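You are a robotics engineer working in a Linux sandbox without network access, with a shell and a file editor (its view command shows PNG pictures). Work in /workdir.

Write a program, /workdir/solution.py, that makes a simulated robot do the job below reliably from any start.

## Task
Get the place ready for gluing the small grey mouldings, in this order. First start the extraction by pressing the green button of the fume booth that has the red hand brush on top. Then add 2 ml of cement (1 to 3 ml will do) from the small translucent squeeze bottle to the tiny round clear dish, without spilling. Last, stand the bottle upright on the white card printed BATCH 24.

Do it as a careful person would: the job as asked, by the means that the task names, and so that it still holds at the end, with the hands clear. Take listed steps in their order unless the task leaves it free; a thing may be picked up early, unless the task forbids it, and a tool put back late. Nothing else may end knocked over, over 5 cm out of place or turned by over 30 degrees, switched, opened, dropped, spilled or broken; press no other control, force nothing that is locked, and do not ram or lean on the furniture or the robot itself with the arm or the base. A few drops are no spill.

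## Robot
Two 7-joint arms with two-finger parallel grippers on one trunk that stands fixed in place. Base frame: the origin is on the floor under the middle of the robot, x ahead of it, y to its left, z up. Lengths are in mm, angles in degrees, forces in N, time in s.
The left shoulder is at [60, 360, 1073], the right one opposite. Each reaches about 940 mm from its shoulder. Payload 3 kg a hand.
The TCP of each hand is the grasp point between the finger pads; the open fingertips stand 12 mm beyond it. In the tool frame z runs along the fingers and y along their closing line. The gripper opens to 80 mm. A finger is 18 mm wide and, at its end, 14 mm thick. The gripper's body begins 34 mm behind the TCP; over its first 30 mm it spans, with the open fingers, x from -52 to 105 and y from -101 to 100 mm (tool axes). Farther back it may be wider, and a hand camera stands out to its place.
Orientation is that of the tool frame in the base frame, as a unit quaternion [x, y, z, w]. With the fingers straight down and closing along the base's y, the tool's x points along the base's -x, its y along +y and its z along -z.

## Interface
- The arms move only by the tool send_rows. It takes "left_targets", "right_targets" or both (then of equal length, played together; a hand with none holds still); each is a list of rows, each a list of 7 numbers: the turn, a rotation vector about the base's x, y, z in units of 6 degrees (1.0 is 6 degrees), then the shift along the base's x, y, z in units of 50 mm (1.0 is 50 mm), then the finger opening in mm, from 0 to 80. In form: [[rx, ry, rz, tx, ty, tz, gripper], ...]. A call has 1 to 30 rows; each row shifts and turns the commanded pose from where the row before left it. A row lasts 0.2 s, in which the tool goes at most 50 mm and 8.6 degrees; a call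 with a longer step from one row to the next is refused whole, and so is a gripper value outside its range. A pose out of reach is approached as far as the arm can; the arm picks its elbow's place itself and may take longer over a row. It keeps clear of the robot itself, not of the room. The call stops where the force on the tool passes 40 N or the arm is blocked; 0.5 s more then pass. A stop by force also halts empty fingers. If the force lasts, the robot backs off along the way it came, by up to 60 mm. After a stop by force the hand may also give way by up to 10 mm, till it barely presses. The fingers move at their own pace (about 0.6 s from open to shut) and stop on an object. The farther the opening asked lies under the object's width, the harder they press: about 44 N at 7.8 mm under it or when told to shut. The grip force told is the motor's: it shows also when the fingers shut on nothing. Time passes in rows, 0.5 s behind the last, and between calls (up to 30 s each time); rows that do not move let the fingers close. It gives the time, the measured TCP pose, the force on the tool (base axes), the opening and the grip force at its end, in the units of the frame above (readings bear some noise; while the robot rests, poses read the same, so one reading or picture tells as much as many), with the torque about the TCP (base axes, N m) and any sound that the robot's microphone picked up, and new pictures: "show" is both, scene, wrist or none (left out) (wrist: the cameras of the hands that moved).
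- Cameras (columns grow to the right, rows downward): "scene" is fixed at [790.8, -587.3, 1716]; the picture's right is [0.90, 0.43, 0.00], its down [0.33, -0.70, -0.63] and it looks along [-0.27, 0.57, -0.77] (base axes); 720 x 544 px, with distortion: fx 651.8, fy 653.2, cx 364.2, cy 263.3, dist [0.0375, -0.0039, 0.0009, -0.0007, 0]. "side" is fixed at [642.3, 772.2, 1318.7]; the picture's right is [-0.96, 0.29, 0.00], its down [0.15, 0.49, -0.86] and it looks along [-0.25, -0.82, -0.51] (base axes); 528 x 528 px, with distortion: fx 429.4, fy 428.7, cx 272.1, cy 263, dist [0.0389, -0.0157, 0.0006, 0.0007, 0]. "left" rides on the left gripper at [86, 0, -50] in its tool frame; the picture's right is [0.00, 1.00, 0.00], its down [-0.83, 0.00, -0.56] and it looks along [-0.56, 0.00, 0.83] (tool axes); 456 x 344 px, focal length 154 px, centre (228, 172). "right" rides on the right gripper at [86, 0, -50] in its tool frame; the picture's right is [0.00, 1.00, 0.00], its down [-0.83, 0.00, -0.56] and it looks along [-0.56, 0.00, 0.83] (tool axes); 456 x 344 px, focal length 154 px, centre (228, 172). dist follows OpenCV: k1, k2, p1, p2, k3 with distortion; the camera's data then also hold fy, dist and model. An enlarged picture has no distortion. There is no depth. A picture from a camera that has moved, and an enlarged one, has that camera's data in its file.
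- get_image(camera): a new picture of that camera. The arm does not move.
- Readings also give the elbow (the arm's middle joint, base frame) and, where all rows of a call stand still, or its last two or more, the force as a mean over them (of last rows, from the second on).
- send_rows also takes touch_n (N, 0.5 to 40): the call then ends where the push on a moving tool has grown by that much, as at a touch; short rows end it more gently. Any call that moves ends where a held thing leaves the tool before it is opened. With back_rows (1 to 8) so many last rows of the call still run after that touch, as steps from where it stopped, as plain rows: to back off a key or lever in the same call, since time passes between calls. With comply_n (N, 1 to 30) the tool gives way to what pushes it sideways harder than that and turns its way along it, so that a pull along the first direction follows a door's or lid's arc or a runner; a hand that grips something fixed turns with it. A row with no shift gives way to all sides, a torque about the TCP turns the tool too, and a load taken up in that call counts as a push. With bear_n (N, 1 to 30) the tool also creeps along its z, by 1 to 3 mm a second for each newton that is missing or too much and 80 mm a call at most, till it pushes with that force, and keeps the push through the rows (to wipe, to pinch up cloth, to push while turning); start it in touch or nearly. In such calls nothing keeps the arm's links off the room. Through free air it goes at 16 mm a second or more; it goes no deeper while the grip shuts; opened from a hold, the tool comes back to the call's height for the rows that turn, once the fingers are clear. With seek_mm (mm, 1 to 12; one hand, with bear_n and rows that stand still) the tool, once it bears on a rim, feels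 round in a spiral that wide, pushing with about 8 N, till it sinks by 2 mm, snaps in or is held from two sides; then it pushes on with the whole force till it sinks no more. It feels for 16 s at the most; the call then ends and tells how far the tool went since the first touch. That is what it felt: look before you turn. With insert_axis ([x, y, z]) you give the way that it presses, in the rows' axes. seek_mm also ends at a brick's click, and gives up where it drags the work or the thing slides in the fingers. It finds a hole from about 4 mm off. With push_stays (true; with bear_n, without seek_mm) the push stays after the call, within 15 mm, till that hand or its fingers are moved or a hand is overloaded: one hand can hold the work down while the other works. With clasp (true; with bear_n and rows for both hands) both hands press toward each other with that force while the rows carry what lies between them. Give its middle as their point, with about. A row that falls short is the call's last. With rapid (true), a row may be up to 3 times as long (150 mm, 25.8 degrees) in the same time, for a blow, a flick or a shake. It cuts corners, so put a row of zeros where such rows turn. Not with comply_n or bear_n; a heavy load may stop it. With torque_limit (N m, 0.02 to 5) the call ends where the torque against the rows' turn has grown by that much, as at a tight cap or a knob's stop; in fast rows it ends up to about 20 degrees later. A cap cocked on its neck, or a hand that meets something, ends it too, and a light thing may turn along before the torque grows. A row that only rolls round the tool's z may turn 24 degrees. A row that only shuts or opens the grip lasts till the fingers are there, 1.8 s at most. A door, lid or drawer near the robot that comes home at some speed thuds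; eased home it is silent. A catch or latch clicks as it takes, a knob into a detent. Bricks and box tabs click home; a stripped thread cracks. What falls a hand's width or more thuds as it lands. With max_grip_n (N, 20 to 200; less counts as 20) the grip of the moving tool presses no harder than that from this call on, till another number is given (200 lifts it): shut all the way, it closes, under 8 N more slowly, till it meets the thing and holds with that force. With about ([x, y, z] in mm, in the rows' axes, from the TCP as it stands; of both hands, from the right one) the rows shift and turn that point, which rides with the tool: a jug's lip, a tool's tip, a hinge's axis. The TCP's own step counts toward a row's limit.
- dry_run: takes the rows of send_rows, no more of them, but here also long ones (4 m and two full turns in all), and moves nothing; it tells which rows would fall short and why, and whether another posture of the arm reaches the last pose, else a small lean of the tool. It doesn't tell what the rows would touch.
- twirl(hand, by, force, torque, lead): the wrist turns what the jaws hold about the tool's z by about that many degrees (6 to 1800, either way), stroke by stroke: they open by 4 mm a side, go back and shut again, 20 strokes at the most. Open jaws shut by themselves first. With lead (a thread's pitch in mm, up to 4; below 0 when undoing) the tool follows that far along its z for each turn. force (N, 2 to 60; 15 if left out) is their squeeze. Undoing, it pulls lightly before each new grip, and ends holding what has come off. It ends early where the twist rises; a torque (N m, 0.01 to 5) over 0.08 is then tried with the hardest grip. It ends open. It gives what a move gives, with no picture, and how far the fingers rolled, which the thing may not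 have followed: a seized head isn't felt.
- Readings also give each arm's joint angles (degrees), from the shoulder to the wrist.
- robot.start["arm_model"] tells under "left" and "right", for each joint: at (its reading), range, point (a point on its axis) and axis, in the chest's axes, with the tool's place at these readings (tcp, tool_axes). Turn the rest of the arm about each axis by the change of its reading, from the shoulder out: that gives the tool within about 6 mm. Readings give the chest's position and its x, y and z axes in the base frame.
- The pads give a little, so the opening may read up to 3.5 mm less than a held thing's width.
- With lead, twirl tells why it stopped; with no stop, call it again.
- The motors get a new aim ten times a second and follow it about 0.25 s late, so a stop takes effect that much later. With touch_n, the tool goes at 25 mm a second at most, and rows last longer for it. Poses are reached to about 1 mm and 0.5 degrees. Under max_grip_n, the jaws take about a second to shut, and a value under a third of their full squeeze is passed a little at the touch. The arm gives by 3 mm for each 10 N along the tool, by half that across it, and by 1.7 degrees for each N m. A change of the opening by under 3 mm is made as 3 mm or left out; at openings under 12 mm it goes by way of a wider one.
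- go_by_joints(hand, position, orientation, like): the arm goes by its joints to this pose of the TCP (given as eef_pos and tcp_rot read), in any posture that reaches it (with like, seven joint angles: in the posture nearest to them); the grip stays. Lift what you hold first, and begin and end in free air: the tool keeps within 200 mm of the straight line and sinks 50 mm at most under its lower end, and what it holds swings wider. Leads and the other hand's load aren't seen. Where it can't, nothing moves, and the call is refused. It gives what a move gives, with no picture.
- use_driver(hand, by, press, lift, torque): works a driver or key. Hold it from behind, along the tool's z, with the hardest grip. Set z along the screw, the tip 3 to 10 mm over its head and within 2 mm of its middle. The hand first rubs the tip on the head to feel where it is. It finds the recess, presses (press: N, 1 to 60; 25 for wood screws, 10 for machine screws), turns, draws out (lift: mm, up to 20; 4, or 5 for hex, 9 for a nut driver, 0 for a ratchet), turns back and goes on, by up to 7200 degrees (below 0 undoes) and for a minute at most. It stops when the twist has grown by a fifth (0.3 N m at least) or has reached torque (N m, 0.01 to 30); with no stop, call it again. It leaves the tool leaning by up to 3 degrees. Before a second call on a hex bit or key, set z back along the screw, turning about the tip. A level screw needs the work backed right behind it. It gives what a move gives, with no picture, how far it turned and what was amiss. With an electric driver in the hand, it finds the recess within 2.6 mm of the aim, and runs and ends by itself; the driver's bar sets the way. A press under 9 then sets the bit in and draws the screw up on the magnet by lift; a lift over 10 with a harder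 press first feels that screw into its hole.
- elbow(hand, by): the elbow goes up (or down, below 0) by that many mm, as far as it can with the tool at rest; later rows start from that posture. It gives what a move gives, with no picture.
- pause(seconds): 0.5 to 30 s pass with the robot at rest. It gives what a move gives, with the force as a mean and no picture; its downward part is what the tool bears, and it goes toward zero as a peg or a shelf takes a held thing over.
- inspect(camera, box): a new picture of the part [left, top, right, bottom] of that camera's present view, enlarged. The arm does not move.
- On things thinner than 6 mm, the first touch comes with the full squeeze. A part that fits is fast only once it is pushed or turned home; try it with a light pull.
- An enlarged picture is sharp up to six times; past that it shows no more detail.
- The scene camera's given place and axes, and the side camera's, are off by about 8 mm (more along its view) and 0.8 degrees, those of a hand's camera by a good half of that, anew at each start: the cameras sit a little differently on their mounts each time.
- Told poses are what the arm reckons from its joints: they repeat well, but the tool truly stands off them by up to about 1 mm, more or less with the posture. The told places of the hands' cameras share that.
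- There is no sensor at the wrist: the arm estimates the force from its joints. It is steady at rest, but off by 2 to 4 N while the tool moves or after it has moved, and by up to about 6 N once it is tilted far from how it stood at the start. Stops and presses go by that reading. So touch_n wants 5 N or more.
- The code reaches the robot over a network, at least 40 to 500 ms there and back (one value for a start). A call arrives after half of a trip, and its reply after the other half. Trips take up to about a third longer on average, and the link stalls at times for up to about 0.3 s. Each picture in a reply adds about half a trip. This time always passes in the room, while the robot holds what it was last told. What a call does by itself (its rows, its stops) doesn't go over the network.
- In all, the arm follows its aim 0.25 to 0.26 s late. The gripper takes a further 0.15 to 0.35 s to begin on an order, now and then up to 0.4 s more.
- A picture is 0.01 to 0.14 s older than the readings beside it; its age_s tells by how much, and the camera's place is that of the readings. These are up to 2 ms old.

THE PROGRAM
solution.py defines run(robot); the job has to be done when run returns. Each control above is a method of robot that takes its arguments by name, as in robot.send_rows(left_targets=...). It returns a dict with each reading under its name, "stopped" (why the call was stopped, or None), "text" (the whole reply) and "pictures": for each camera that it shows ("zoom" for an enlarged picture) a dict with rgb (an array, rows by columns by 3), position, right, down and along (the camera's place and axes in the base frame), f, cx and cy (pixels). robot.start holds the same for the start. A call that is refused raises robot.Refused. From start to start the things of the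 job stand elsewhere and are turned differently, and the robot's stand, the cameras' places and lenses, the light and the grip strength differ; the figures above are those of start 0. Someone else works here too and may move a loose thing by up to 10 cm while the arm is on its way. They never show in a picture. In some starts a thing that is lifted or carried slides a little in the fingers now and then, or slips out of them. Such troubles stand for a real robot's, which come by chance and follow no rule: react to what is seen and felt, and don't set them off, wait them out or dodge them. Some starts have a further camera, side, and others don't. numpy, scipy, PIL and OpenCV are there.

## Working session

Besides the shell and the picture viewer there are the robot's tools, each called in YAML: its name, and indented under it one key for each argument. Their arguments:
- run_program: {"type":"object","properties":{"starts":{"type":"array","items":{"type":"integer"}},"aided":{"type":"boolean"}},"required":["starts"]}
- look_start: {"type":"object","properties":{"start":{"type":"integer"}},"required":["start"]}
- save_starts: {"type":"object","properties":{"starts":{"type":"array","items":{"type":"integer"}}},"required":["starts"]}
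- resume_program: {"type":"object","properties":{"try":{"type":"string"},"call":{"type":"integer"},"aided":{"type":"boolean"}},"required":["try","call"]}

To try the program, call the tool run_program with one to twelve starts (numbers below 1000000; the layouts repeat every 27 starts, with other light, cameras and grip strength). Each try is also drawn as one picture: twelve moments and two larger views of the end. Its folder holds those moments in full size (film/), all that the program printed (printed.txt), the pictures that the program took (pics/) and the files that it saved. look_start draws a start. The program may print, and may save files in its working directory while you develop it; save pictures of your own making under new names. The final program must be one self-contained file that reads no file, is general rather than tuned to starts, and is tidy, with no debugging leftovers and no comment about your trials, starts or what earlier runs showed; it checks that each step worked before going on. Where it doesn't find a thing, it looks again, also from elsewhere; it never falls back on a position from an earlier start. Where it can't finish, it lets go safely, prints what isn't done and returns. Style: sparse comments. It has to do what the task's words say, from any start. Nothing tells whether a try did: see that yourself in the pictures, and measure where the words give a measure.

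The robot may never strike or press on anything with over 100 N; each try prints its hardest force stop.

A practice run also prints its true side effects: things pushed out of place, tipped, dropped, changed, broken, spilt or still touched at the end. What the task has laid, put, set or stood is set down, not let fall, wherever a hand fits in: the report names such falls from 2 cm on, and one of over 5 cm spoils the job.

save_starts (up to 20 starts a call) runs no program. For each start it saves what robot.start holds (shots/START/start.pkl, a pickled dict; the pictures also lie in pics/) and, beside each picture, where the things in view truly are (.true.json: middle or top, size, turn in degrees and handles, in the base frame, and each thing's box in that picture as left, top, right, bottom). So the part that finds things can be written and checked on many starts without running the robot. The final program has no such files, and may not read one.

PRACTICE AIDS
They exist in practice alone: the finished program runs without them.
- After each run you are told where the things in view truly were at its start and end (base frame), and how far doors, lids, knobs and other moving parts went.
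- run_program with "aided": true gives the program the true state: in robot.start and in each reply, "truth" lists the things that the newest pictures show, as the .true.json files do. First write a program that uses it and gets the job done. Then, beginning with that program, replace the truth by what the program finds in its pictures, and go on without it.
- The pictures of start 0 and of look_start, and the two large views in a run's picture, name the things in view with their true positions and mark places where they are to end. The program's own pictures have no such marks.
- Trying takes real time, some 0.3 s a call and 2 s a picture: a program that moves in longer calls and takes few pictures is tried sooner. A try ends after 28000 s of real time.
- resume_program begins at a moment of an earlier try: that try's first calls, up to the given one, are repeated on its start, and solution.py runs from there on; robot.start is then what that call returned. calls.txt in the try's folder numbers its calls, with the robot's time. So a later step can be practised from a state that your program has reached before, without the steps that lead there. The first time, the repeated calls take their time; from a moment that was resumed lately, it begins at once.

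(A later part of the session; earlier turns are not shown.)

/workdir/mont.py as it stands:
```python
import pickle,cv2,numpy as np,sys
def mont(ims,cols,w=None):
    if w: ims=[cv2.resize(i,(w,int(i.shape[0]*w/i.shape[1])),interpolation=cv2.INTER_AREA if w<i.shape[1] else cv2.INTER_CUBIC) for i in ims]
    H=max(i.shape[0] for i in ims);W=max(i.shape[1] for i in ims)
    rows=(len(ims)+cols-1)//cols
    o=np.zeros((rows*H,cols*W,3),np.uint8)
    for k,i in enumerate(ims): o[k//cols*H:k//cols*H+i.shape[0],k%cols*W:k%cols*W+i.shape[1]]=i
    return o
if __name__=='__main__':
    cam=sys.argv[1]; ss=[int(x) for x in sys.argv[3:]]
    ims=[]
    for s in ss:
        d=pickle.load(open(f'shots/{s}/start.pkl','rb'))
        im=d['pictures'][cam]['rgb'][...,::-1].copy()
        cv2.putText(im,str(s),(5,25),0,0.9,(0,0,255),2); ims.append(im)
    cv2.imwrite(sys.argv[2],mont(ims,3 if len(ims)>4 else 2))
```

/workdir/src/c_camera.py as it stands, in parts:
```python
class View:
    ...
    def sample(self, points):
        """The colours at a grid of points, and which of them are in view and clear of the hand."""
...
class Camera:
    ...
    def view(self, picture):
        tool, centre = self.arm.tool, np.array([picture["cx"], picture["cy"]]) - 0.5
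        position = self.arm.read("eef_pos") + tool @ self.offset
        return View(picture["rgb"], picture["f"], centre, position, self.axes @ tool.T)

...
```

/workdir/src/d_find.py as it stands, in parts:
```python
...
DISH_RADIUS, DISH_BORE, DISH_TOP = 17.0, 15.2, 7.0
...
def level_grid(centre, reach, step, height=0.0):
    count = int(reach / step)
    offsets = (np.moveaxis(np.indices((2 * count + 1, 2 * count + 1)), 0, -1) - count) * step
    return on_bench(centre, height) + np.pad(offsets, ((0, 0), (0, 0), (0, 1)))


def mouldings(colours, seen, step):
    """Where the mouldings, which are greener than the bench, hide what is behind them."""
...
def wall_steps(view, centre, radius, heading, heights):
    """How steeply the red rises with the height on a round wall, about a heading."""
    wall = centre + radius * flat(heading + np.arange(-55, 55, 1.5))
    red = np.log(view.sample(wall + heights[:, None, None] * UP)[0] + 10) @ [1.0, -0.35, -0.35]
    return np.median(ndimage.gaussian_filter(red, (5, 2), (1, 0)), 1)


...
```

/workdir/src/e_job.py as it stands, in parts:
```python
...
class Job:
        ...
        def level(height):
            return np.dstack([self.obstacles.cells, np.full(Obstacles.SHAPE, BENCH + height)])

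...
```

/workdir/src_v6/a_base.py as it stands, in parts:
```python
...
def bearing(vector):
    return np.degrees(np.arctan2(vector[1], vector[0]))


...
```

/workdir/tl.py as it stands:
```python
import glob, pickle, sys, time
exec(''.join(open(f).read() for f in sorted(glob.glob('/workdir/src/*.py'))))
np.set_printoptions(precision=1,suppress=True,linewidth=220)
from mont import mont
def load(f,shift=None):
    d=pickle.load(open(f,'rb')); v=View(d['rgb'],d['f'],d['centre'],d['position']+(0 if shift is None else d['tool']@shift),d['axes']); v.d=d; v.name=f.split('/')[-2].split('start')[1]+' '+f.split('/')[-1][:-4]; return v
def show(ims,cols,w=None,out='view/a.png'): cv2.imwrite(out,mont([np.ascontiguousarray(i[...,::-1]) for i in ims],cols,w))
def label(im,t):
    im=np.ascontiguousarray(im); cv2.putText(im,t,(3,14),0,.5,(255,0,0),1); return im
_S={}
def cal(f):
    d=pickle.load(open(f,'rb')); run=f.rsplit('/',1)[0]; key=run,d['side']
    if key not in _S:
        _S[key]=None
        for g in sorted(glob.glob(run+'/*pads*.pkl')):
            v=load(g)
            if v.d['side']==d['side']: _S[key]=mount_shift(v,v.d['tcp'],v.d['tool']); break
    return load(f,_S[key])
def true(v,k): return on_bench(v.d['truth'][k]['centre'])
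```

run_program:
  starts: [325,326,327,328,329,330,331,332,338,347]

```text
start 325: the program ran to its end; ended at 211 s after 123 calls; force stops 0; side effects: none; picture: runs/069_start325/film.png
truly, at the start (base frame, mm): green start button of the left fume booth middle [844.0, -213.0, 898.0], slid to -0.0 (shut 0.0, open 4.0); squeeze bottle of plastic cement middle [570.0, 122.0, 791.0], turned -160.0 degrees; clear cement dish middle [685.0, 395.0, 753.0], turned 120.0 degrees; batch card middle [362.0, 191.0, 751.0], turned 153.0 degrees; cone peg middle [606.0, 220.0, 752.0], turned -70.0 degrees; plain-headed moulding middle [650.0, 277.0, 754.0], turned -65.0 degrees; cone peg middle [586.0, 204.0, 752.0], turned 150.0 degrees; cone peg middle [620.0, 221.0, 752.0], turned 10.0 degrees; cone peg middle [602.0, 201.0, 752.0], turned 160.0 degrees; cone peg middle [632.0, 208.0, 752.0], turned -120.0 degrees; cone peg middle [594.0, 187.0, 752.0], turned -30.0 degrees; cone peg middle [615.0, 195.0, 752.0], turned -10.0 degrees; sheet of paper with paint spots middle [908.0, 405.0, 1060.0], its own corners [[854.0, 456.0, 1060.0], [862.0, 346.0, 1060.0], [962.0, 353.0, 1060.0], [954.0, 463.0, 1060.0]], 100% lying open; cone peg middle [630.0, 192.0, 752.0], turned 110.0 degrees; cone peg middle [607.0, 181.0, 752.0], turned 25.0 degrees; cone peg middle [586.0, 173.0, 752.0], turned 70.0 degrees
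truly, at the end (base frame, mm): green start button of the left fume booth middle [844.0, -213.0, 898.0], slid to -0.0 (shut 0.0, open 4.0); squeeze bottle of plastic cement middle [361.0, 190.0, 794.0], turned 152.0 degrees; clear cement dish middle [686.0, 395.0, 753.0], turned 120.0 degrees; batch card middle [362.0, 191.0, 751.0], turned 153.0 degrees
truly, parts that move: green start button of the left fume booth slides from 0 (shut) to 4 (open) mm: -0 at the start, -0 to 3.7 on the way, -0 at the end; red stop button of the left fume booth slides from 0 (shut) to 4 (open) mm: -0 at the start, -0 to -0 on the way, -0 at the end; fan speed knob of the left fume booth turns from 0 (shut) to 120 (open) degrees: 0 at the start, 0 to 0 on the way, 0 at the end
survey| 45 b 0.39 [571.3 123.2] | 50 c 0.69 [363.3 191.6] | 57 d 0.49 [685.7 394.3] | 64 b 0.39 [572.3 121.8] | 72 b 0.36 [570.  123.3] | FILL 24.25| .17.7 .......101 d 0.62 [684.7 394.9] | 
DOSE h-315 l4 L None| (10.9) j-0.2 >21.4 L None| (11.4) .>21.0 L None| given 1.37/1.37| .....notouch -0.5| .162 b 0.35 [568.9 124.4] | 167 b 0.34 [568.9 124.6] | FILL 23.3| 168 b 0.33 [569.  124.8] | .17.7 .......189 c 0.66 [362.6 191.1] | ..touch 0.5| .202 b 0.39 [361.4 190.9] | 207 b 0.37 [361.6 191.2] | FILL 23.2| byfill 1.57| Done: the extraction is on, about 1.4 ml were added, and the bottle stands on the card.

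start 326: the program ran to its end; ended at 181 s after 112 calls; force stops 0; side effects: none; picture: runs/069_start326/film.png
truly, at the start (base frame, mm): green start button of the left fume booth middle [844.0, -213.0, 898.0], slid to -0.0 (shut 0.0, open 4.0); squeeze bottle of plastic cement middle [562.0, 254.0, 791.0], turned 67.0 degrees; clear cement dish middle [473.0, 316.0, 753.0], turned -9.0 degrees; batch card middle [364.0, 299.0, 751.0], turned 97.0 degrees; plain-headed moulding middle [650.0, 277.0, 754.0], turned -65.0 degrees; sheet of paper with paint spots middle [908.0, 405.0, 1060.0], its own corners [[854.0, 456.0, 1060.0], [862.0, 346.0, 1060.0], [962.0, 353.0, 1060.0], [954.0, 463.0, 1060.0]], 100% lying open; plate moulding middle [795.0, 299.0, 752.0], turned 80.0 degrees; crumpled tape scrap middle [757.0, 185.0, 753.0], turned -125.0 degrees; plain-headed moulding middle [800.0, 281.0, 754.0], turned 110.0 degrees; blue dispensing needle middle [748.0, 168.0, 753.0], turned -148.0 degrees; plain-headed moulding middle [811.0, 351.0, 754.0], turned 30.0 degrees; crumpled tape scrap middle [775.0, 176.0, 753.0], turned -40.0 degrees; thumb key of the lighter middle [807.0, 181.0, 756.0], slid to -0.0 (shut 0.0, open 5.0); plate moulding middle [819.0, 219.0, 752.0], turned 10.0 degrees; black-headed moulding middle [830.0, 356.0, 754.0], turned -170.0 degrees; black-headed moulding middle [618.0, 33.0, 754.0], turned 110.0 degrees
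truly, at the end (base frame, mm): green start button of the left fume booth middle [844.0, -213.0, 898.0], slid to -0.0 (shut 0.0, open 4.0); squeeze bottle of plastic cement middle [364.0, 298.0, 794.0], turned 50.0 degrees; clear cement dish middle [473.0, 316.0, 753.0], turned -9.0 degrees; batch card middle [364.0, 299.0, 751.0], turned 97.0 degrees
truly, parts that move: green start button of the left fume booth slides from 0 (shut) to 4 (open) mm: -0 at the start, -0 to 3.7 on the way, -0 at the end; thumb key of the lighter slides from 0 (shut) to 5 (open) mm: -0 at the start, -0 to -0 on the way, -0 at the end; red stop button of the left fume booth slides from 0 (shut) to 4 (open) mm: -0 at the start, -0 to -0 on the way, -0 at the end; fan speed knob of the left fume booth turns from 0 (shut) to 120 (open) degrees: 0 at the start, 0 to 0 on the way, 0 at the end
survey| 41 b 0.45 [562.  253.9] | 45 c 0.71 [363.7 298.8] | 49 d 0.78 [473.1 316.6] | 55 b 0.60 [562.  254.4] | 60 b 0.41 [562.  253.9] | FILL 24.15| .18.4 ......80 d 0.80 [472.9 316. ] | 
DOSE h-105 l0 L 5.2| (9.8) 18.9 (10.1) 18.7 (13.1) j+0.1 >19.1 L None| (12.9) .>18.4 L None| (13.2) .>18.6 L 6.2| (12.9) .>19.1 L 6.7| (12.4) .>18.4 L 6.9| (13.0) .>18.9 L 7.7| given 1.83/1.96| ...160 c 0.57 [363.8 299.2] | ..touch 0.6| .171 b 0.36 [363.4 297.8] | 176 b 0.38 [363.4 297.9] | FILL 22.65| byfill 2.25| Done: the extraction is on, about 1.8 ml were added, and the bottle stands on the card.

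start 327: the program ran to its end; ended at 210 s after 127 calls; force stops 0; side effects: something was spilt; picture: runs/069_start327/film.png
truly, at the start (base frame, mm): green start button of the left fume booth middle [894.0, -213.0, 898.0], slid to -0.0 (shut 0.0, open 4.0); squeeze bottle of plastic cement middle [632.0, 341.0, 791.0], turned -170.0 degrees; clear cement dish middle [745.0, 388.0, 753.0], turned -38.0 degrees; batch card middle [408.0, 274.0, 751.0], turned 162.0 degrees; red stop button of the left fume booth middle [894.0, -219.0, 985.0], slid to -0.0 (shut 0.0, open 4.0); big blue parts bin middle [689.0, -307.0, 790.0], turned -95.0 degrees; cone peg middle [636.0, 204.0, 752.0], turned 150.0 degrees; cone peg middle [644.0, 187.0, 752.0], turned -30.0 degrees; cone peg middle [636.0, 173.0, 752.0], turned 70.0 degrees; cone peg middle [656.0, 220.0, 752.0], turned -70.0 degrees; cone peg middle [652.0, 201.0, 752.0], turned 160.0 degrees; cone peg middle [657.0, 181.0, 752.0], turned 25.0 degrees; cone peg middle [665.0, 195.0, 752.0], turned -10.0 degrees; cone peg middle [670.0, 221.0, 752.0], turned 10.0 degrees; cone peg middle [659.0, 163.0, 752.0], turned -140.0 degrees; cone peg middle [682.0, 208.0, 752.0], turned -120.0 degrees
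truly, at the end (base frame, mm): green start button of the left fume booth middle [894.0, -213.0, 898.0], slid to -0.0 (shut 0.0, open 4.0); squeeze bottle of plastic cement middle [406.0, 273.0, 794.0], turned -104.0 degrees; clear cement dish middle [746.0, 388.0, 753.0], turned -38.0 degrees; batch card middle [408.0, 274.0, 751.0], turned 162.0 degrees
truly, parts that move: green start button of the left fume booth slides from 0 (shut) to 4 (open) mm: -0 at the start, -0 to 3.7 on the way, -0 at the end; red stop button of the left fume booth slides from 0 (shut) to 4 (open) mm: -0 at the start, -0 to -0 on the way, -0 at the end; fan speed knob of the left fume booth turns from 0 (shut) to 120 (open) degrees: 0 at the start, 0 to 0 on the way, 0 at the end
survey| 44 b 0.54 [634.3 340.2] | 48 c 0.77 [412.4 273.1] | 56 d 0.56 [745.  386.3] | 61 b 0.53 [632.  339.6] | 65 b 0.36 [630.9 340.3] | FILL 23.95| .20.9 ...79 d 0.62 [745.1 387.8] | 
DOSE h30 l8 L None| (7.1) 20.2 (11.0) .>21.0 L None| (11.3) .>19.8 L None| (9.1) 20.3 (13.6) .>20.6 L None| given 1.73/1.73| .notouch 0.9| .143 b 0.40 [630.8 340.1] | 148 b 0.41 [630.8 340.2] | FILL 20.65| 150 b 0.39 [630.6 340.2] | .20.9 .h18.7 p66 [-52.7   0.2  21.1]|ASIDE| touch 2.4| .168 b 0.46 [599.4 317.4] | 170 b 0.46 [598.3 317. ] | h2.7 p66 [-34.2   1.4  15.9]|20.6 .j-1.9 ....187 c 0.65 [407.4 272.6] | ..touch 0.7| .200 b 0.43 [406.1 271.8] | 206 b 0.43 [406.4 271.8] | FILL 20.5| byfill 5.17| Done: the extraction is on, about 3.3 ml were added, and the bottle stands on the card.

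start 328: the program ran to its end; ended at 161 s after 107 calls; force stops 0; side effects: none; picture: runs/069_start328/film.png
truly, at the start (base frame, mm): green start button of the left fume booth middle [844.0, -163.0, 898.0], slid to -0.0 (shut 0.0, open 4.0); squeeze bottle of plastic cement middle [523.0, 483.0, 791.0], turned 66.0 degrees; clear cement dish middle [522.0, 130.0, 753.0], turned 31.0 degrees; batch card middle [468.0, 240.0, 751.0], turned -62.0 degrees; plain-headed moulding middle [650.0, 327.0, 754.0], turned -65.0 degrees; cone peg middle [606.0, 270.0, 752.0], turned -70.0 degrees; cone peg middle [620.0, 272.0, 752.0], turned 10.0 degrees; cone peg middle [586.0, 254.0, 752.0], turned 150.0 degrees; cone peg middle [602.0, 251.0, 752.0], turned 160.0 degrees; cone peg middle [632.0, 258.0, 752.0], turned -120.0 degrees; cone peg middle [615.0, 245.0, 752.0], turned -10.0 degrees; cone peg middle [630.0, 242.0, 752.0], turned 110.0 degrees; cone peg middle [594.0, 238.0, 752.0], turned -30.0 degrees; cone peg middle [607.0, 231.0, 752.0], turned 25.0 degrees; cone peg middle [586.0, 223.0, 752.0], turned 70.0 degrees; cone peg middle [609.0, 213.0, 752.0], turned -140.0 degrees
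truly, at the end (base frame, mm): green start button of the left fume booth middle [844.0, -163.0, 898.0], slid to -0.0 (shut 0.0, open 4.0); squeeze bottle of plastic cement middle [467.0, 240.0, 794.0], turned -165.0 degrees; clear cement dish middle [522.0, 130.0, 753.0], turned 31.0 degrees; batch card middle [468.0, 240.0, 751.0], turned -62.0 degrees
truly, parts that move: green start button of the left fume booth slides from 0 (shut) to 4 (open) mm: -0 at the start, -0 to 3.7 on the way, -0 at the end; red stop button of the left fume booth slides from 0 (shut) to 4 (open) mm: -0 at the start, -0 to -0 on the way, -0 at the end; fan speed knob of the left fume booth turns from 0 (shut) to 120 (open) degrees: 0 at the start, 0 to 0 on the way, 0 at the end
survey| 40 b 0.35 [523.1 483.5] | 44 c 0.70 [467.6 240. ] | 49 d 0.69 [522.  129.9] | 55 b 0.45 [522.6 483.3] | 59 b 0.33 [523.2 482.3] | FILL 24.75| .20.7 .........84 d 0.69 [521.8 129.9] | 
DOSE h240 l4 L 4.7| (16.7) 16.4 (12.9) j-0.6 >20.4 L None| (13.7) .>20.0 L 6.3| (13.4) .>20.3 L 7.0| (13.0) .>20.4 L 7.8| given 2.26/1.57| h2.8 p69 [-36.3  -0.2  13.4]|..141 c 0.57 [467.6 240.1] | ..touch -0.2| .152 b 0.31 [467.3 239.8] | 157 b 0.30 [467.4 239.8] | FILL 23.3| byfill 2.17| Done: the extraction is on, about 2.3 ml were added, and the bottle stands on the card.

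start 329: the program ran to its end; ended at 214 s after 117 calls; force stops 0; side effects: none; picture: runs/069_start329/film.png
truly, at the start (base frame, mm): green start button of the left fume booth middle [844.0, -213.0, 898.0], slid to -0.0 (shut 0.0, open 4.0); squeeze bottle of plastic cement middle [568.0, 270.0, 791.0], turned -58.0 degrees; clear cement dish middle [638.0, 97.0, 753.0], turned -171.0 degrees; batch card middle [450.0, 183.0, 751.0], turned 156.0 degrees; red stop button of the left fume booth middle [844.0, -219.0, 985.0], slid to -0.0 (shut 0.0, open 4.0); plain-headed moulding middle [650.0, 277.0, 754.0], turned -65.0 degrees; sheet of paper with paint spots middle [908.0, 405.0, 1060.0], its own corners [[854.0, 456.0, 1060.0], [862.0, 346.0, 1060.0], [962.0, 353.0, 1060.0], [954.0, 463.0, 1060.0]], 100% lying open; small moulding middle [674.0, 333.0, 752.0], turned -40.0 degrees; cone peg middle [620.0, 221.0, 752.0], turned 10.0 degrees; cone peg middle [606.0, 220.0, 752.0], turned -70.0 degrees; cone peg middle [632.0, 208.0, 752.0], turned -120.0 degrees; cone peg middle [602.0, 201.0, 752.0], turned 160.0 degrees; cone peg middle [586.0, 204.0, 752.0], turned 150.0 degrees; cone peg middle [630.0, 192.0, 752.0], turned 110.0 degrees; cone peg middle [615.0, 195.0, 752.0], turned -10.0 degrees; cone peg middle [594.0, 187.0, 752.0], turned -30.0 degrees
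truly, at the end (base frame, mm): green start button of the left fume booth middle [844.0, -213.0, 898.0], slid to -0.0 (shut 0.0, open 4.0); squeeze bottle of plastic cement middle [450.0, 184.0, 794.0], turned 17.0 degrees; clear cement dish middle [638.0, 97.0, 753.0], turned -171.0 degrees; batch card middle [450.0, 183.0, 751.0], turned 156.0 degrees
truly, parts that move: green start button of the left fume booth slides from 0 (shut) to 4 (open) mm: -0 at the start, -0 to 3.6 on the way, -0 at the end; red stop button of the left fume booth slides from 0 (shut) to 4 (open) mm: -0 at the start, -0 to -0 on the way, -0 at the end; fan speed knob of the left fume booth turns from 0 (shut) to 120 (open) degrees: 0 at the start, 0 to 0 on the way, 0 at the end
survey| 51 b 0.48 [568.1 270.5] | 56 c 0.73 [450.5 183.4] | 63 d 0.76 [638.5  97.2] | 70 b 0.36 [569.1 270.3] | 75 b 0.38 [568.8 269.4] | FILL 24.1| .18.6 ......98 d 0.77 [637.9  96.2] | 
DOSE h0 l0 L 5.0| (12.7) .>19.0 L None| (13.6) .>18.8 L None| (13.6) .>18.8 L 6.6| (13.1) .>18.5 L 7.1| (13.2) .>18.6 L 7.4| (13.2) .>18.9 L 7.9| given 2.12/1.86| .......190 c 0.60 [449.8 183.1] | ..touch 0.2| .204 b 0.36 [450.2 184.3] | 210 b 0.37 [449.9 184.2] | FILL 22.45| byfill 2.47| Done: the extraction is on, about 2.1 ml were added, and the bottle stands on the card.

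start 330: the program ran to its end; ended at 90 s after 54 calls; force stops 0; side effects: none; picture: runs/069_start330/film.png
truly, at the start (base frame, mm): green start button of the left fume booth middle [894.0, -363.0, 898.0], slid to -0.0 (shut 0.0, open 4.0); squeeze bottle of plastic cement middle [597.0, 59.0, 791.0], turned 99.0 degrees; clear cement dish middle [785.0, 255.0, 753.0], turned 41.0 degrees; batch card middle [363.0, 234.0, 751.0], turned 28.0 degrees; sheet of paper with paint spots middle [958.0, 255.0, 1060.0], its own corners [[904.0, 306.0, 1060.0], [912.0, 196.0, 1060.0], [1012.0, 203.0, 1060.0], [1004.0, 313.0, 1060.0]], 100% lying open; plain-headed moulding middle [700.0, 127.0, 754.0], turned -65.0 degrees; square yellow-rimmed tray middle [726.0, 463.0, 760.0], turned -87.0 degrees; cone peg middle [656.0, 70.0, 752.0], turned -70.0 degrees; cone peg middle [670.0, 71.0, 752.0], turned 10.0 degrees; cone peg middle [636.0, 54.0, 752.0], turned 150.0 degrees; cone peg middle [652.0, 51.0, 752.0], turned 160.0 degrees; cone peg middle [682.0, 58.0, 752.0], turned -120.0 degrees; cone peg middle [665.0, 45.0, 752.0], turned -10.0 degrees; cone peg middle [644.0, 37.0, 752.0], turned -30.0 degrees; cone peg middle [680.0, 42.0, 752.0], turned 110.0 degrees; cone peg middle [657.0, 31.0, 752.0], turned 25.0 degrees
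truly, at the end (base frame, mm): green start button of the left fume booth middle [894.0, -363.0, 898.0], slid to -0.0 (shut 0.0, open 4.0); squeeze bottle of plastic cement middle [596.0, 60.0, 791.0], turned 99.0 degrees; clear cement dish middle [785.0, 255.0, 753.0], turned 41.0 degrees; batch card middle [363.0, 234.0, 751.0], turned 28.0 degrees
truly, parts that move: green start button of the left fume booth slides from 0 (shut) to 4 (open) mm: -0 at the start, -0 to 4 on the way, -0 at the end; red stop button of the left fume booth slides from 0 (shut) to 4 (open) mm: -0 at the start, -0 to -0 on the way, -0 at the end; fan speed knob of the left fume booth turns from 0 (shut) to 120 (open) degrees: 0 at the start, 0 to 0 on the way, 0 at the end
survey| 42 b 0.60 [596.6  60.1] | 46 c 0.78 [362.6 235. ] | 53 d 0.74 [784.3 254.2] | 59 b 0.46 [596.6  58.8] | 62 b 0.36 [596.6  58.8] | FILL 24.7| .17.2 .NOWAY| .NOWAY| .Not done: adding the cement, standing the bottle on the card; the bottle cannot be brought over the dish.
ASIDE| touch 0.4| .84 b 0.37 [595.6  59.4] |

start 331: the program ran to its end; ended at 318 s after 172 calls; force stops 0; side effects: none; picture: runs/069_start331/film.png
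truly, at the start (base frame, mm): green start button of the left fume booth middle [411.0, -783.0, 898.0], slid to -0.0 (shut 0.0, open 4.0); squeeze bottle of plastic cement middle [536.0, -177.0, 791.0], turned -142.0 degrees; clear cement dish middle [388.0, -242.0, 753.0], turned 122.0 degrees; batch card middle [482.0, 11.0, 751.0], turned 17.0 degrees; black-headed moulding middle [385.0, -462.0, 754.0], turned 155.0 degrees; black-headed moulding middle [405.0, -451.0, 754.0], turned 105.0 degrees; black-headed moulding middle [390.0, -478.0, 754.0], turned 65.0 degrees; black-headed moulding middle [425.0, -449.0, 754.0], turned 65.0 degrees; black-headed moulding middle [394.0, -495.0, 754.0], turned 125.0 degrees; black-headed moulding middle [445.0, -455.0, 754.0], turned 15.0 degrees; black-headed moulding middle [393.0, -516.0, 754.0], turned -175.0 degrees; black-headed moulding middle [389.0, -537.0, 754.0], turned 35.0 degrees; black-headed moulding middle [465.0, -470.0, 754.0], turned 115.0 degrees; black-headed moulding middle [410.0, -548.0, 754.0], turned -125.0 degrees; black-headed moulding middle [477.0, -491.0, 754.0], turned -5.0 degrees; black-headed moulding middle [425.0, -548.0, 754.0], turned -105.0 degrees
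truly, at the end (base frame, mm): green start button of the left fume booth middle [411.0, -783.0, 898.0], slid to -0.0 (shut 0.0, open 4.0); squeeze bottle of plastic cement middle [523.0, -17.0, 793.0], turned 172.0 degrees; clear cement dish middle [388.0, -242.0, 753.0], turned 122.0 degrees; batch card middle [482.0, 11.0, 754.0], turned 17.0 degrees; red stop button of the left fume booth middle [407.0, -787.0, 985.0], slid to -0.0 (shut 0.0, open 4.0)
truly, parts that move: green start button of the left fume booth slides from 0 (shut) to 4 (open) mm: -0 at the start, -0 to 4 on the way, -0 at the end; red stop button of the left fume booth slides from 0 (shut) to 4 (open) mm: -0 at the start, -0 to -0 on the way, -0 at the end; fan speed knob of the left fume booth turns from 0 (shut) to 120 (open) degrees: 0 at the start, 0 to 0 on the way, 0 at the end
CAL NO| survey| 61 b 0.61 [ 535.  -176.9] | 66 c 0.74 [481.7  10.5] | 73 d 0.80 [ 387.  -241.7] | 79 b 0.63 [ 535.5 -176.9] | 85 b 0.42 [ 536.1 -178.1] | FILL 24.0| .19.4 ..j+1.4 ...110 d 0.81 [ 387.2 -242.5] | 
DOSE h-60 l0 L 4.7| (12.6) .>19.4 L None| (12.4) .>19.2 L 6.0| (12.3) .>19.7 L 6.5| (12.5) .>19.4 L 7.1| (12.9) .>19.2 L 7.6| given 2.12/1.92| h5.2 p74 [-35.7  -0.5   9.3]|.h3.3 p78 [-37.   -0.5   7.2]|ASIDE| notouch -0.6| .EXC the arm fell short of its aim from [ 522.2 -112.   788.8 -164.8   72.8] [ 10.2  77.6  27.1  49.6  -8.2 128.   20.7] to [ 557.  -102.7  810.8 -164.8   72.8] at [ 521.6 -112.1  789.1 -164.8   72.9] [ 15.   75.4  17.2  50.2  -1.2 127.6  16.5] [0.1 0.5 0.5] 79.7| 207 b 0.49 [ 523.8 -110.3] | .19.6 ...222 c 0.65 [481.6  11.6] | h18.5 p66 [-51.1   0.2  23.4]|ASIDE| touch 4.1| .234 b NO 0.14 [532.3  -8.8] d10| survey| 251 b 0.33 [522. -17.] | 254 b NO 0.24 [524. -21.] | survey| 272 b 0.25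 [523.7 -20.4] | 275 b 0.25 [524.3 -21.4] | .284 b 0.28 [523.5 -19.5] | h2.8 p66 [-33.9  -0.6  13.3]|292 b 0.25 [524.2 -21.9] | .300 b 0.26 [523.2 -19.4] | .Not done: standing the bottle on the card; the bottle could not be picked up.
313 b 0.26 [524.5 -21.5] | FILL 31.8| byfill -11.70|

start 332: the program ran to its end; ended at 164 s after 108 calls; force stops 0; side effects: none; picture: runs/069_start332/film.png
truly, at the start (base frame, mm): green start button of the left fume booth middle [894.0, -263.0, 898.0], slid to -0.0 (shut 0.0, open 4.0); squeeze bottle of plastic cement middle [609.0, 203.0, 791.0], turned 43.0 degrees; clear cement dish middle [810.0, 221.0, 753.0], turned 3.0 degrees; batch card middle [415.0, 310.0, 751.0], turned 154.0 degrees; sheet of paper with paint spots middle [958.0, 355.0, 1060.0], its own corners [[904.0, 406.0, 1060.0], [912.0, 296.0, 1060.0], [1012.0, 303.0, 1060.0], [1004.0, 413.0, 1060.0]], 100% lying open; plain-headed moulding middle [700.0, 227.0, 754.0], turned -65.0 degrees; cone peg middle [656.0, 170.0, 752.0], turned -70.0 degrees; cone peg middle [670.0, 171.0, 752.0], turned 10.0 degrees; cone peg middle [636.0, 154.0, 752.0], turned 150.0 degrees; cone peg middle [652.0, 151.0, 752.0], turned 160.0 degrees; cone peg middle [682.0, 158.0, 752.0], turned -120.0 degrees; cone peg middle [665.0, 145.0, 752.0], turned -10.0 degrees; cone peg middle [644.0, 137.0, 752.0], turned -30.0 degrees; cone peg middle [657.0, 131.0, 752.0], turned 25.0 degrees; cone peg middle [636.0, 123.0, 752.0], turned 70.0 degrees; cone peg middle [659.0, 113.0, 752.0], turned -140.0 degrees
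truly, at the end (base frame, mm): green start button of the left fume booth middle [894.0, -263.0, 898.0], slid to -0.0 (shut 0.0, open 4.0); squeeze bottle of plastic cement middle [414.0, 311.0, 794.0], turned -2.0 degrees; clear cement dish middle [810.0, 221.0, 753.0], turned 3.0 degrees; batch card middle [415.0, 310.0, 751.0], turned 154.0 degrees
truly, parts that move: green start button of the left fume booth slides from 0 (shut) to 4 (open) mm: -0 at the start, -0 to 3.8 on the way, -0 at the end; red stop button of the left fume booth slides from 0 (shut) to 4 (open) mm: -0 at the start, -0 to -0 on the way, -0 at the end; fan speed knob of the left fume booth turns from 0 (shut) to 120 (open) degrees: 0 at the start, 0 to 0 on the way, 0 at the end; thumb key of the lighter slides from 0 (shut) to 5 (open) mm: -0 at the start, -0 to -0 on the way, -0 at the end
survey| 41 b 0.52 [610.2 204.1] | 45 c 0.67 [417.5 311. ] | 53 d 0.73 [808.6 221.9] d6| 59 b 0.44 [606.8 204.3] | 62 b 0.32 [608.  204.1] | FILL 24.55| .18.1 ......81 d 0.64 [809.4 221.6] | 
DOSE h-90 l4 L 3.2| (9.5) 18.1 (9.9) 18.4 (12.5) .>18.7 L None| (12.2) .>18.9 L None| (12.6) .>18.9 L 5.6| given 1.75/1.08| ........142 c 0.51 [414.4 311.5] | ..touch 0.0| .155 b 0.33 [413.7 312.7] | 160 b 0.33 [414.  312.8] | FILL 24.05| byfill 0.75| Done: the extraction is on, about 1.8 ml were added, and the bottle stands on the card.

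start 338: the program ran to its end; ended at 216 s after 135 calls; force stops 0; side effects: none; picture: runs/069_start338/film.png
truly, at the start (base frame, mm): green start button of the left fume booth middle [844.0, -163.0, 898.0], slid to -0.0 (shut 0.0, open 4.0); squeeze bottle of plastic cement middle [585.0, 164.0, 791.0], turned 124.0 degrees; clear cement dish middle [649.0, 461.0, 753.0], turned 143.0 degrees; batch card middle [388.0, 247.0, 751.0], turned 77.0 degrees; red stop button of the left fume booth middle [844.0, -169.0, 985.0], slid to -0.0 (shut 0.0, open 4.0); big blue parts bin middle [639.0, -257.0, 790.0], turned -95.0 degrees; fan speed knob of the left fume booth middle [841.0, -169.0, 820.0], turned to 0.0 degrees (shut 0.0, open 120.0); white stirring stick middle [829.0, -177.0, 753.0], turned 28.0 degrees; black-headed moulding middle [654.0, -5.0, 754.0], turned 80.0 degrees; black-headed moulding middle [677.0, 2.0, 754.0], turned -80.0 degrees; black-headed moulding middle [688.0, 13.0, 754.0], turned -60.0 degrees; black-headed moulding middle [642.0, 13.0, 754.0], turned -130.0 degrees; black-headed moulding middle [706.0, 18.0, 754.0], turned 30.0 degrees; cone peg middle [586.0, 254.0, 752.0], turned 150.0 degrees; cone peg middle [594.0, 237.0, 752.0], turned -30.0 degrees; cone peg middle [606.0, 270.0, 752.0], turned -70.0 degrees
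truly, at the end (base frame, mm): green start button of the left fume booth middle [844.0, -163.0, 898.0], slid to -0.0 (shut 0.0, open 4.0); squeeze bottle of plastic cement middle [387.0, 243.0, 794.0], turned 79.0 degrees; clear cement dish middle [649.0, 461.0, 753.0], turned 143.0 degrees; batch card middle [388.0, 247.0, 751.0], turned 77.0 degrees
truly, parts that move: green start button of the left fume booth slides from 0 (shut) to 4 (open) mm: -0 at the start, -0 to 3.7 on the way, -0 at the end; red stop button of the left fume booth slides from 0 (shut) to 4 (open) mm: -0 at the start, -0 to -0 on the way, -0 at the end; fan speed knob of the left fume booth turns from 0 (shut) to 120 (open) degrees: 0 at the start, 0 to 0 on the way, 0 at the end
survey| 40 b 0.46 [582.8 163.9] | 44 c 0.73 [386.3 246.7] | 50 d 0.49 [647.2 461.1] | 57 b 0.37 [583.6 163.7] | 62 b 0.33 [584.8 164.5] | FILL 24.75| .19.1 .......88 d 0.39 [648.  462.1] | 
DOSE h-330 l0 L None| (8.2) 19.2 (10.6) 19.4 (13.0) .>19.2 L None| (12.8) .>19.7 L None| (12.6) .>19.4 L None| (13.4) .>19.3 L None| given 1.75/1.75| .....notouch -0.1| .171 b 0.31 [586.5 164.4] | 176 b 0.31 [586.2 164.2] | FILL 23.3| 178 b 0.30 [586.3 164.1] | .19.7 .......195 c 0.62 [386.5 244.4] | ..touch 0.2| .207 b 0.34 [386.9 242.4] | 212 b 0.33 [386.9 242.5] | FILL 23.15| byfill 2.40| Done: the extraction is on, about 2.0 ml were added, and the bottle stands on the card.

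start 347: the program ran to its end; ended at 220 s after 127 calls; force stops 0; side effects: none; picture: runs/069_start347/film.png
truly, at the start (base frame, mm): green start button of the left fume booth middle [894.0, -213.0, 898.0], slid to -0.0 (shut 0.0, open 4.0); squeeze bottle of plastic cement middle [550.0, 242.0, 791.0], turned 56.0 degrees; clear cement dish middle [753.0, 345.0, 753.0], turned 5.0 degrees; batch card middle [492.0, 436.0, 751.0], turned -118.0 degrees; cone peg middle [636.0, 204.0, 752.0], turned 150.0 degrees; cone peg middle [656.0, 220.0, 752.0], turned -70.0 degrees; cone peg middle [652.0, 201.0, 752.0], turned 160.0 degrees; cone peg middle [644.0, 188.0, 752.0], turned -30.0 degrees; cone peg middle [636.0, 173.0, 752.0], turned 70.0 degrees; plain-headed moulding middle [700.0, 277.0, 754.0], turned -65.0 degrees; cone peg middle [682.0, 208.0, 752.0], turned -120.0 degrees; cone peg middle [659.0, 163.0, 752.0], turned -140.0 degrees; cone peg middle [680.0, 192.0, 752.0], turned 110.0 degrees; sheet of paper with paint spots middle [958.0, 405.0, 1060.0], its own corners [[904.0, 456.0, 1060.0], [912.0, 347.0, 1060.0], [1012.0, 354.0, 1060.0], [1004.0, 463.0, 1060.0]], 100% lying open; cone peg middle [732.0, 127.0, 752.0], turned 50.0 degrees; beige tray of sorted mouldings middle [717.0, -641.0, 759.0], turned -96.0 degrees
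truly, at the end (base frame, mm): green start button of the left fume booth middle [894.0, -213.0, 898.0], slid to -0.0 (shut 0.0, open 4.0); squeeze bottle of plastic cement middle [493.0, 437.0, 794.0], turned -63.0 degrees; clear cement dish middle [753.0, 345.0, 753.0], turned 4.0 degrees; batch card middle [492.0, 436.0, 751.0], turned -118.0 degrees
truly, parts that move: green start button of the left fume booth slides from 0 (shut) to 4 (open) mm: -0 at the start, -0 to 3.5 on the way, -0 at the end; red stop button of the left fume booth slides from 0 (shut) to 4 (open) mm: -0 at the start, -0 to -0 on the way, -0 at the end; fan speed knob of the left fume booth turns from 0 (shut) to 120 (open) degrees: 0 at the start, 0 to 0 on the way, 0 at the end
survey| 45 b 0.56 [550.3 242.5] | 49 c 0.69 [492.4 436.1] | 56 d 0.61 [753.  345.4] | 62 b 0.38 [550.5 242.9] | 65 b 0.38 [549.9 242.4] | FILL 24.55| .19.6 .......91 d 0.61 [753.2 345. ] | 
DOSE h-285 l0 L None| (10.4) 18.1 (13.4) .>18.6 L None| (13.3) .>18.9 L None| (13.1) .>19.0 L None| (13.2) .>18.9 L None| given 1.52/1.52| .....notouch -0.1| .172 b 0.41 [543.3 245.6] d7| 178 b 0.38 [543.5 245.9] | FILL 23.6| 180 b 0.38 [543.1 245.6] | .18.6 ....197 c 0.61 [492.7 436.9] | ..touch 0.2| .211 b 0.35 [493.7 436.6] | 216 b 0.38 [493.6 436.9] | FILL 23.65| byfill 1.35| Done: the extraction is on, about 1.5 ml were added, and the bottle stands on the card.
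```

```bash
cd /workdir; ls runs/069_start327/*.pkl | xargs -n1 basename | tr '\n' ' '; cat > t_v.py <<'EOF'
from tl import *
fs=[]
for a in sys.argv[3:]: fs+=sorted(glob.glob(a))
show([label(load(f).rgb,load(f).name) for f in fs],int(sys.argv[1]),int(sys.argv[2]))
EOF
python t_v.py 4 456 'runs/069_start327/1[2-9]*.pkl'
```

```text
01_survey.pkl 02_survey.pkl 03_bottle.pkl 04_card.pkl 05_dish.pkl 06_bottle.pkl 07_bottle.pkl 08_hold.pkl 09_hold.pkl 10_hold.pkl 11_hold.pkl 12_dish.pkl 13_level.pkl 14_hold.pkl 15_level.pkl 16_hold.pkl 17_level.pkl 18_hold.pkl 19_level.pkl 20_hold.pkl 21_hold.pkl 22_bottle.pkl 23_bottle.pkl 24_bottle.pkl 25_hold.pkl 26_hold.pkl 27_hold.pkl 28_hold.pkl 29_bottle.pkl 30_bottle.pkl 31_hold.pkl 32_hold.pkl 33_hold.pkl 34_hold.pkl 35_hold.pkl 36_hold.pkl 37_hold.pkl 38_card.pkl 39_hold.pkl 40_hold.pkl 41_hold.pkl 42_bottle.pkl 43_bottle.pkl 
```

View /workdir/view/a.png

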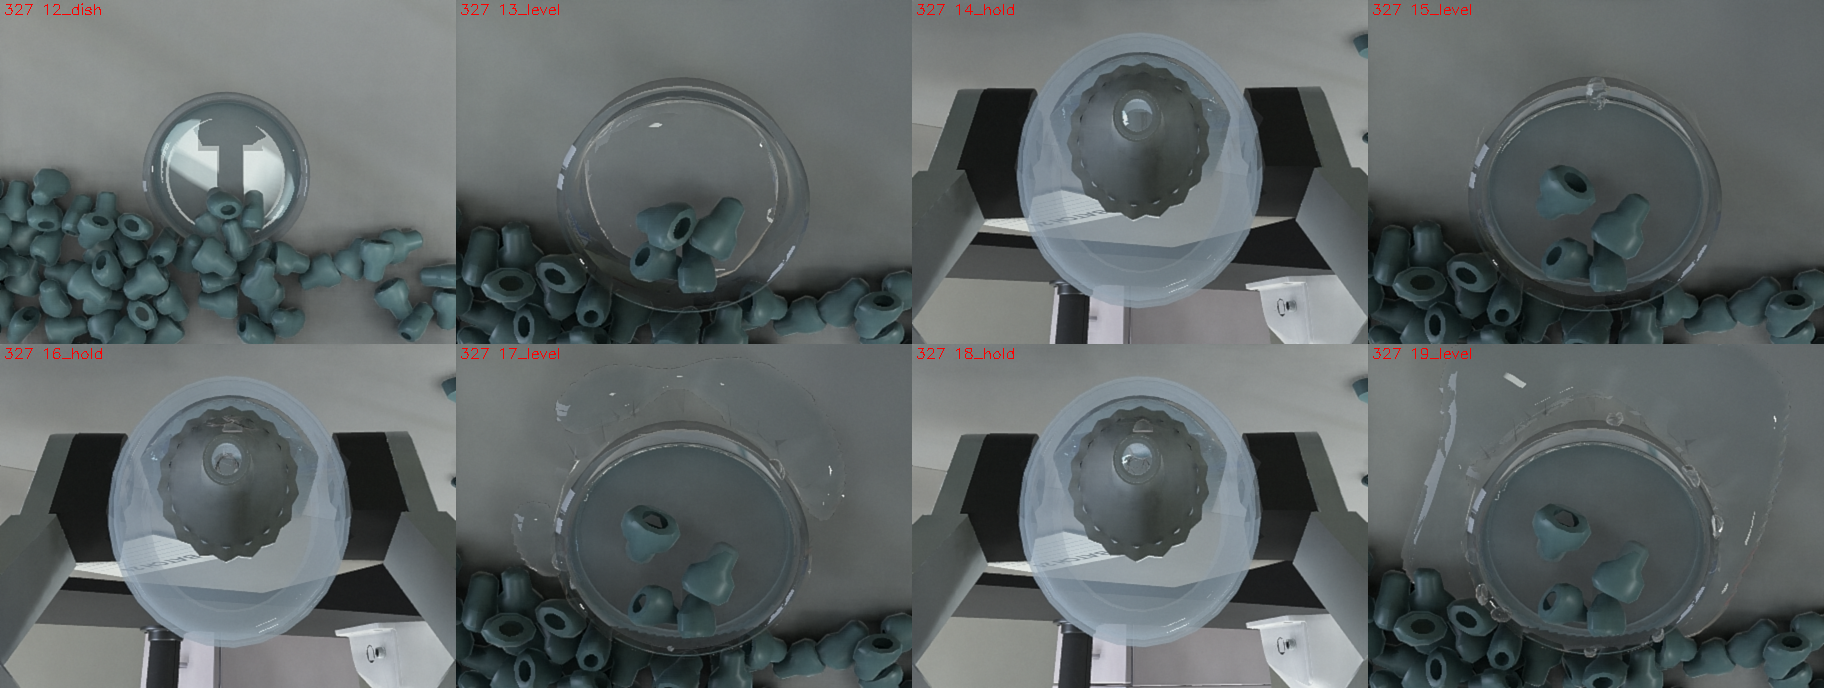

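```bash
cd /workdir && cat > t_cr.py <<'EOF'
from tl import *
def raw(view,dish):
    grid = level_grid(dish, 24, 0.5, 5.0)
    colours, seen = view.sample(grid)
    bare, radii = ~mouldings(colours, seen, 0.5), np.linalg.norm((grid - dish)[..., :2], axis=-1)
    blue = np.log(colours[..., 2] + 10) - np.log(colours[..., 0] + 10)
    inside, outside = (blue[bare & (np.abs(radii - DISH_RADIUS - off) < 2)] for off in (-4.5, 4.5))
    tint = np.median(inside) - np.median(outside) if inside.size and outside.size else 0.0
    heights = np.arange(2.0, 10.0, 0.1)
    steps = wall_steps(view, dish, DISH_BORE, bearing(dish - view.position), heights)
    return tint,steps.max(),heights[np.argmax(steps)],bare[radii < DISH_RADIUS].mean()
if __name__=='__main__':
  ims=[]
  for r in sys.argv[1:]:
    fs=sorted(glob.glob(f'runs/{r}/*level.pkl'))[:5]
    for f in fs:
        v=load(f); t=raw(v,v.d['place']); ims.append(label(v.rgb,v.name[:6]+' t%.2f s%.4f L%.1f b%.2f'%t))
    ims+=[np.zeros_like(ims[-1])]*(5-len(fs))
  show(ims,5,380)
EOF
python t_cr.py 069_start325 069_start338 069_start347 069_start327 066_start192
```

```text
(no output)
```

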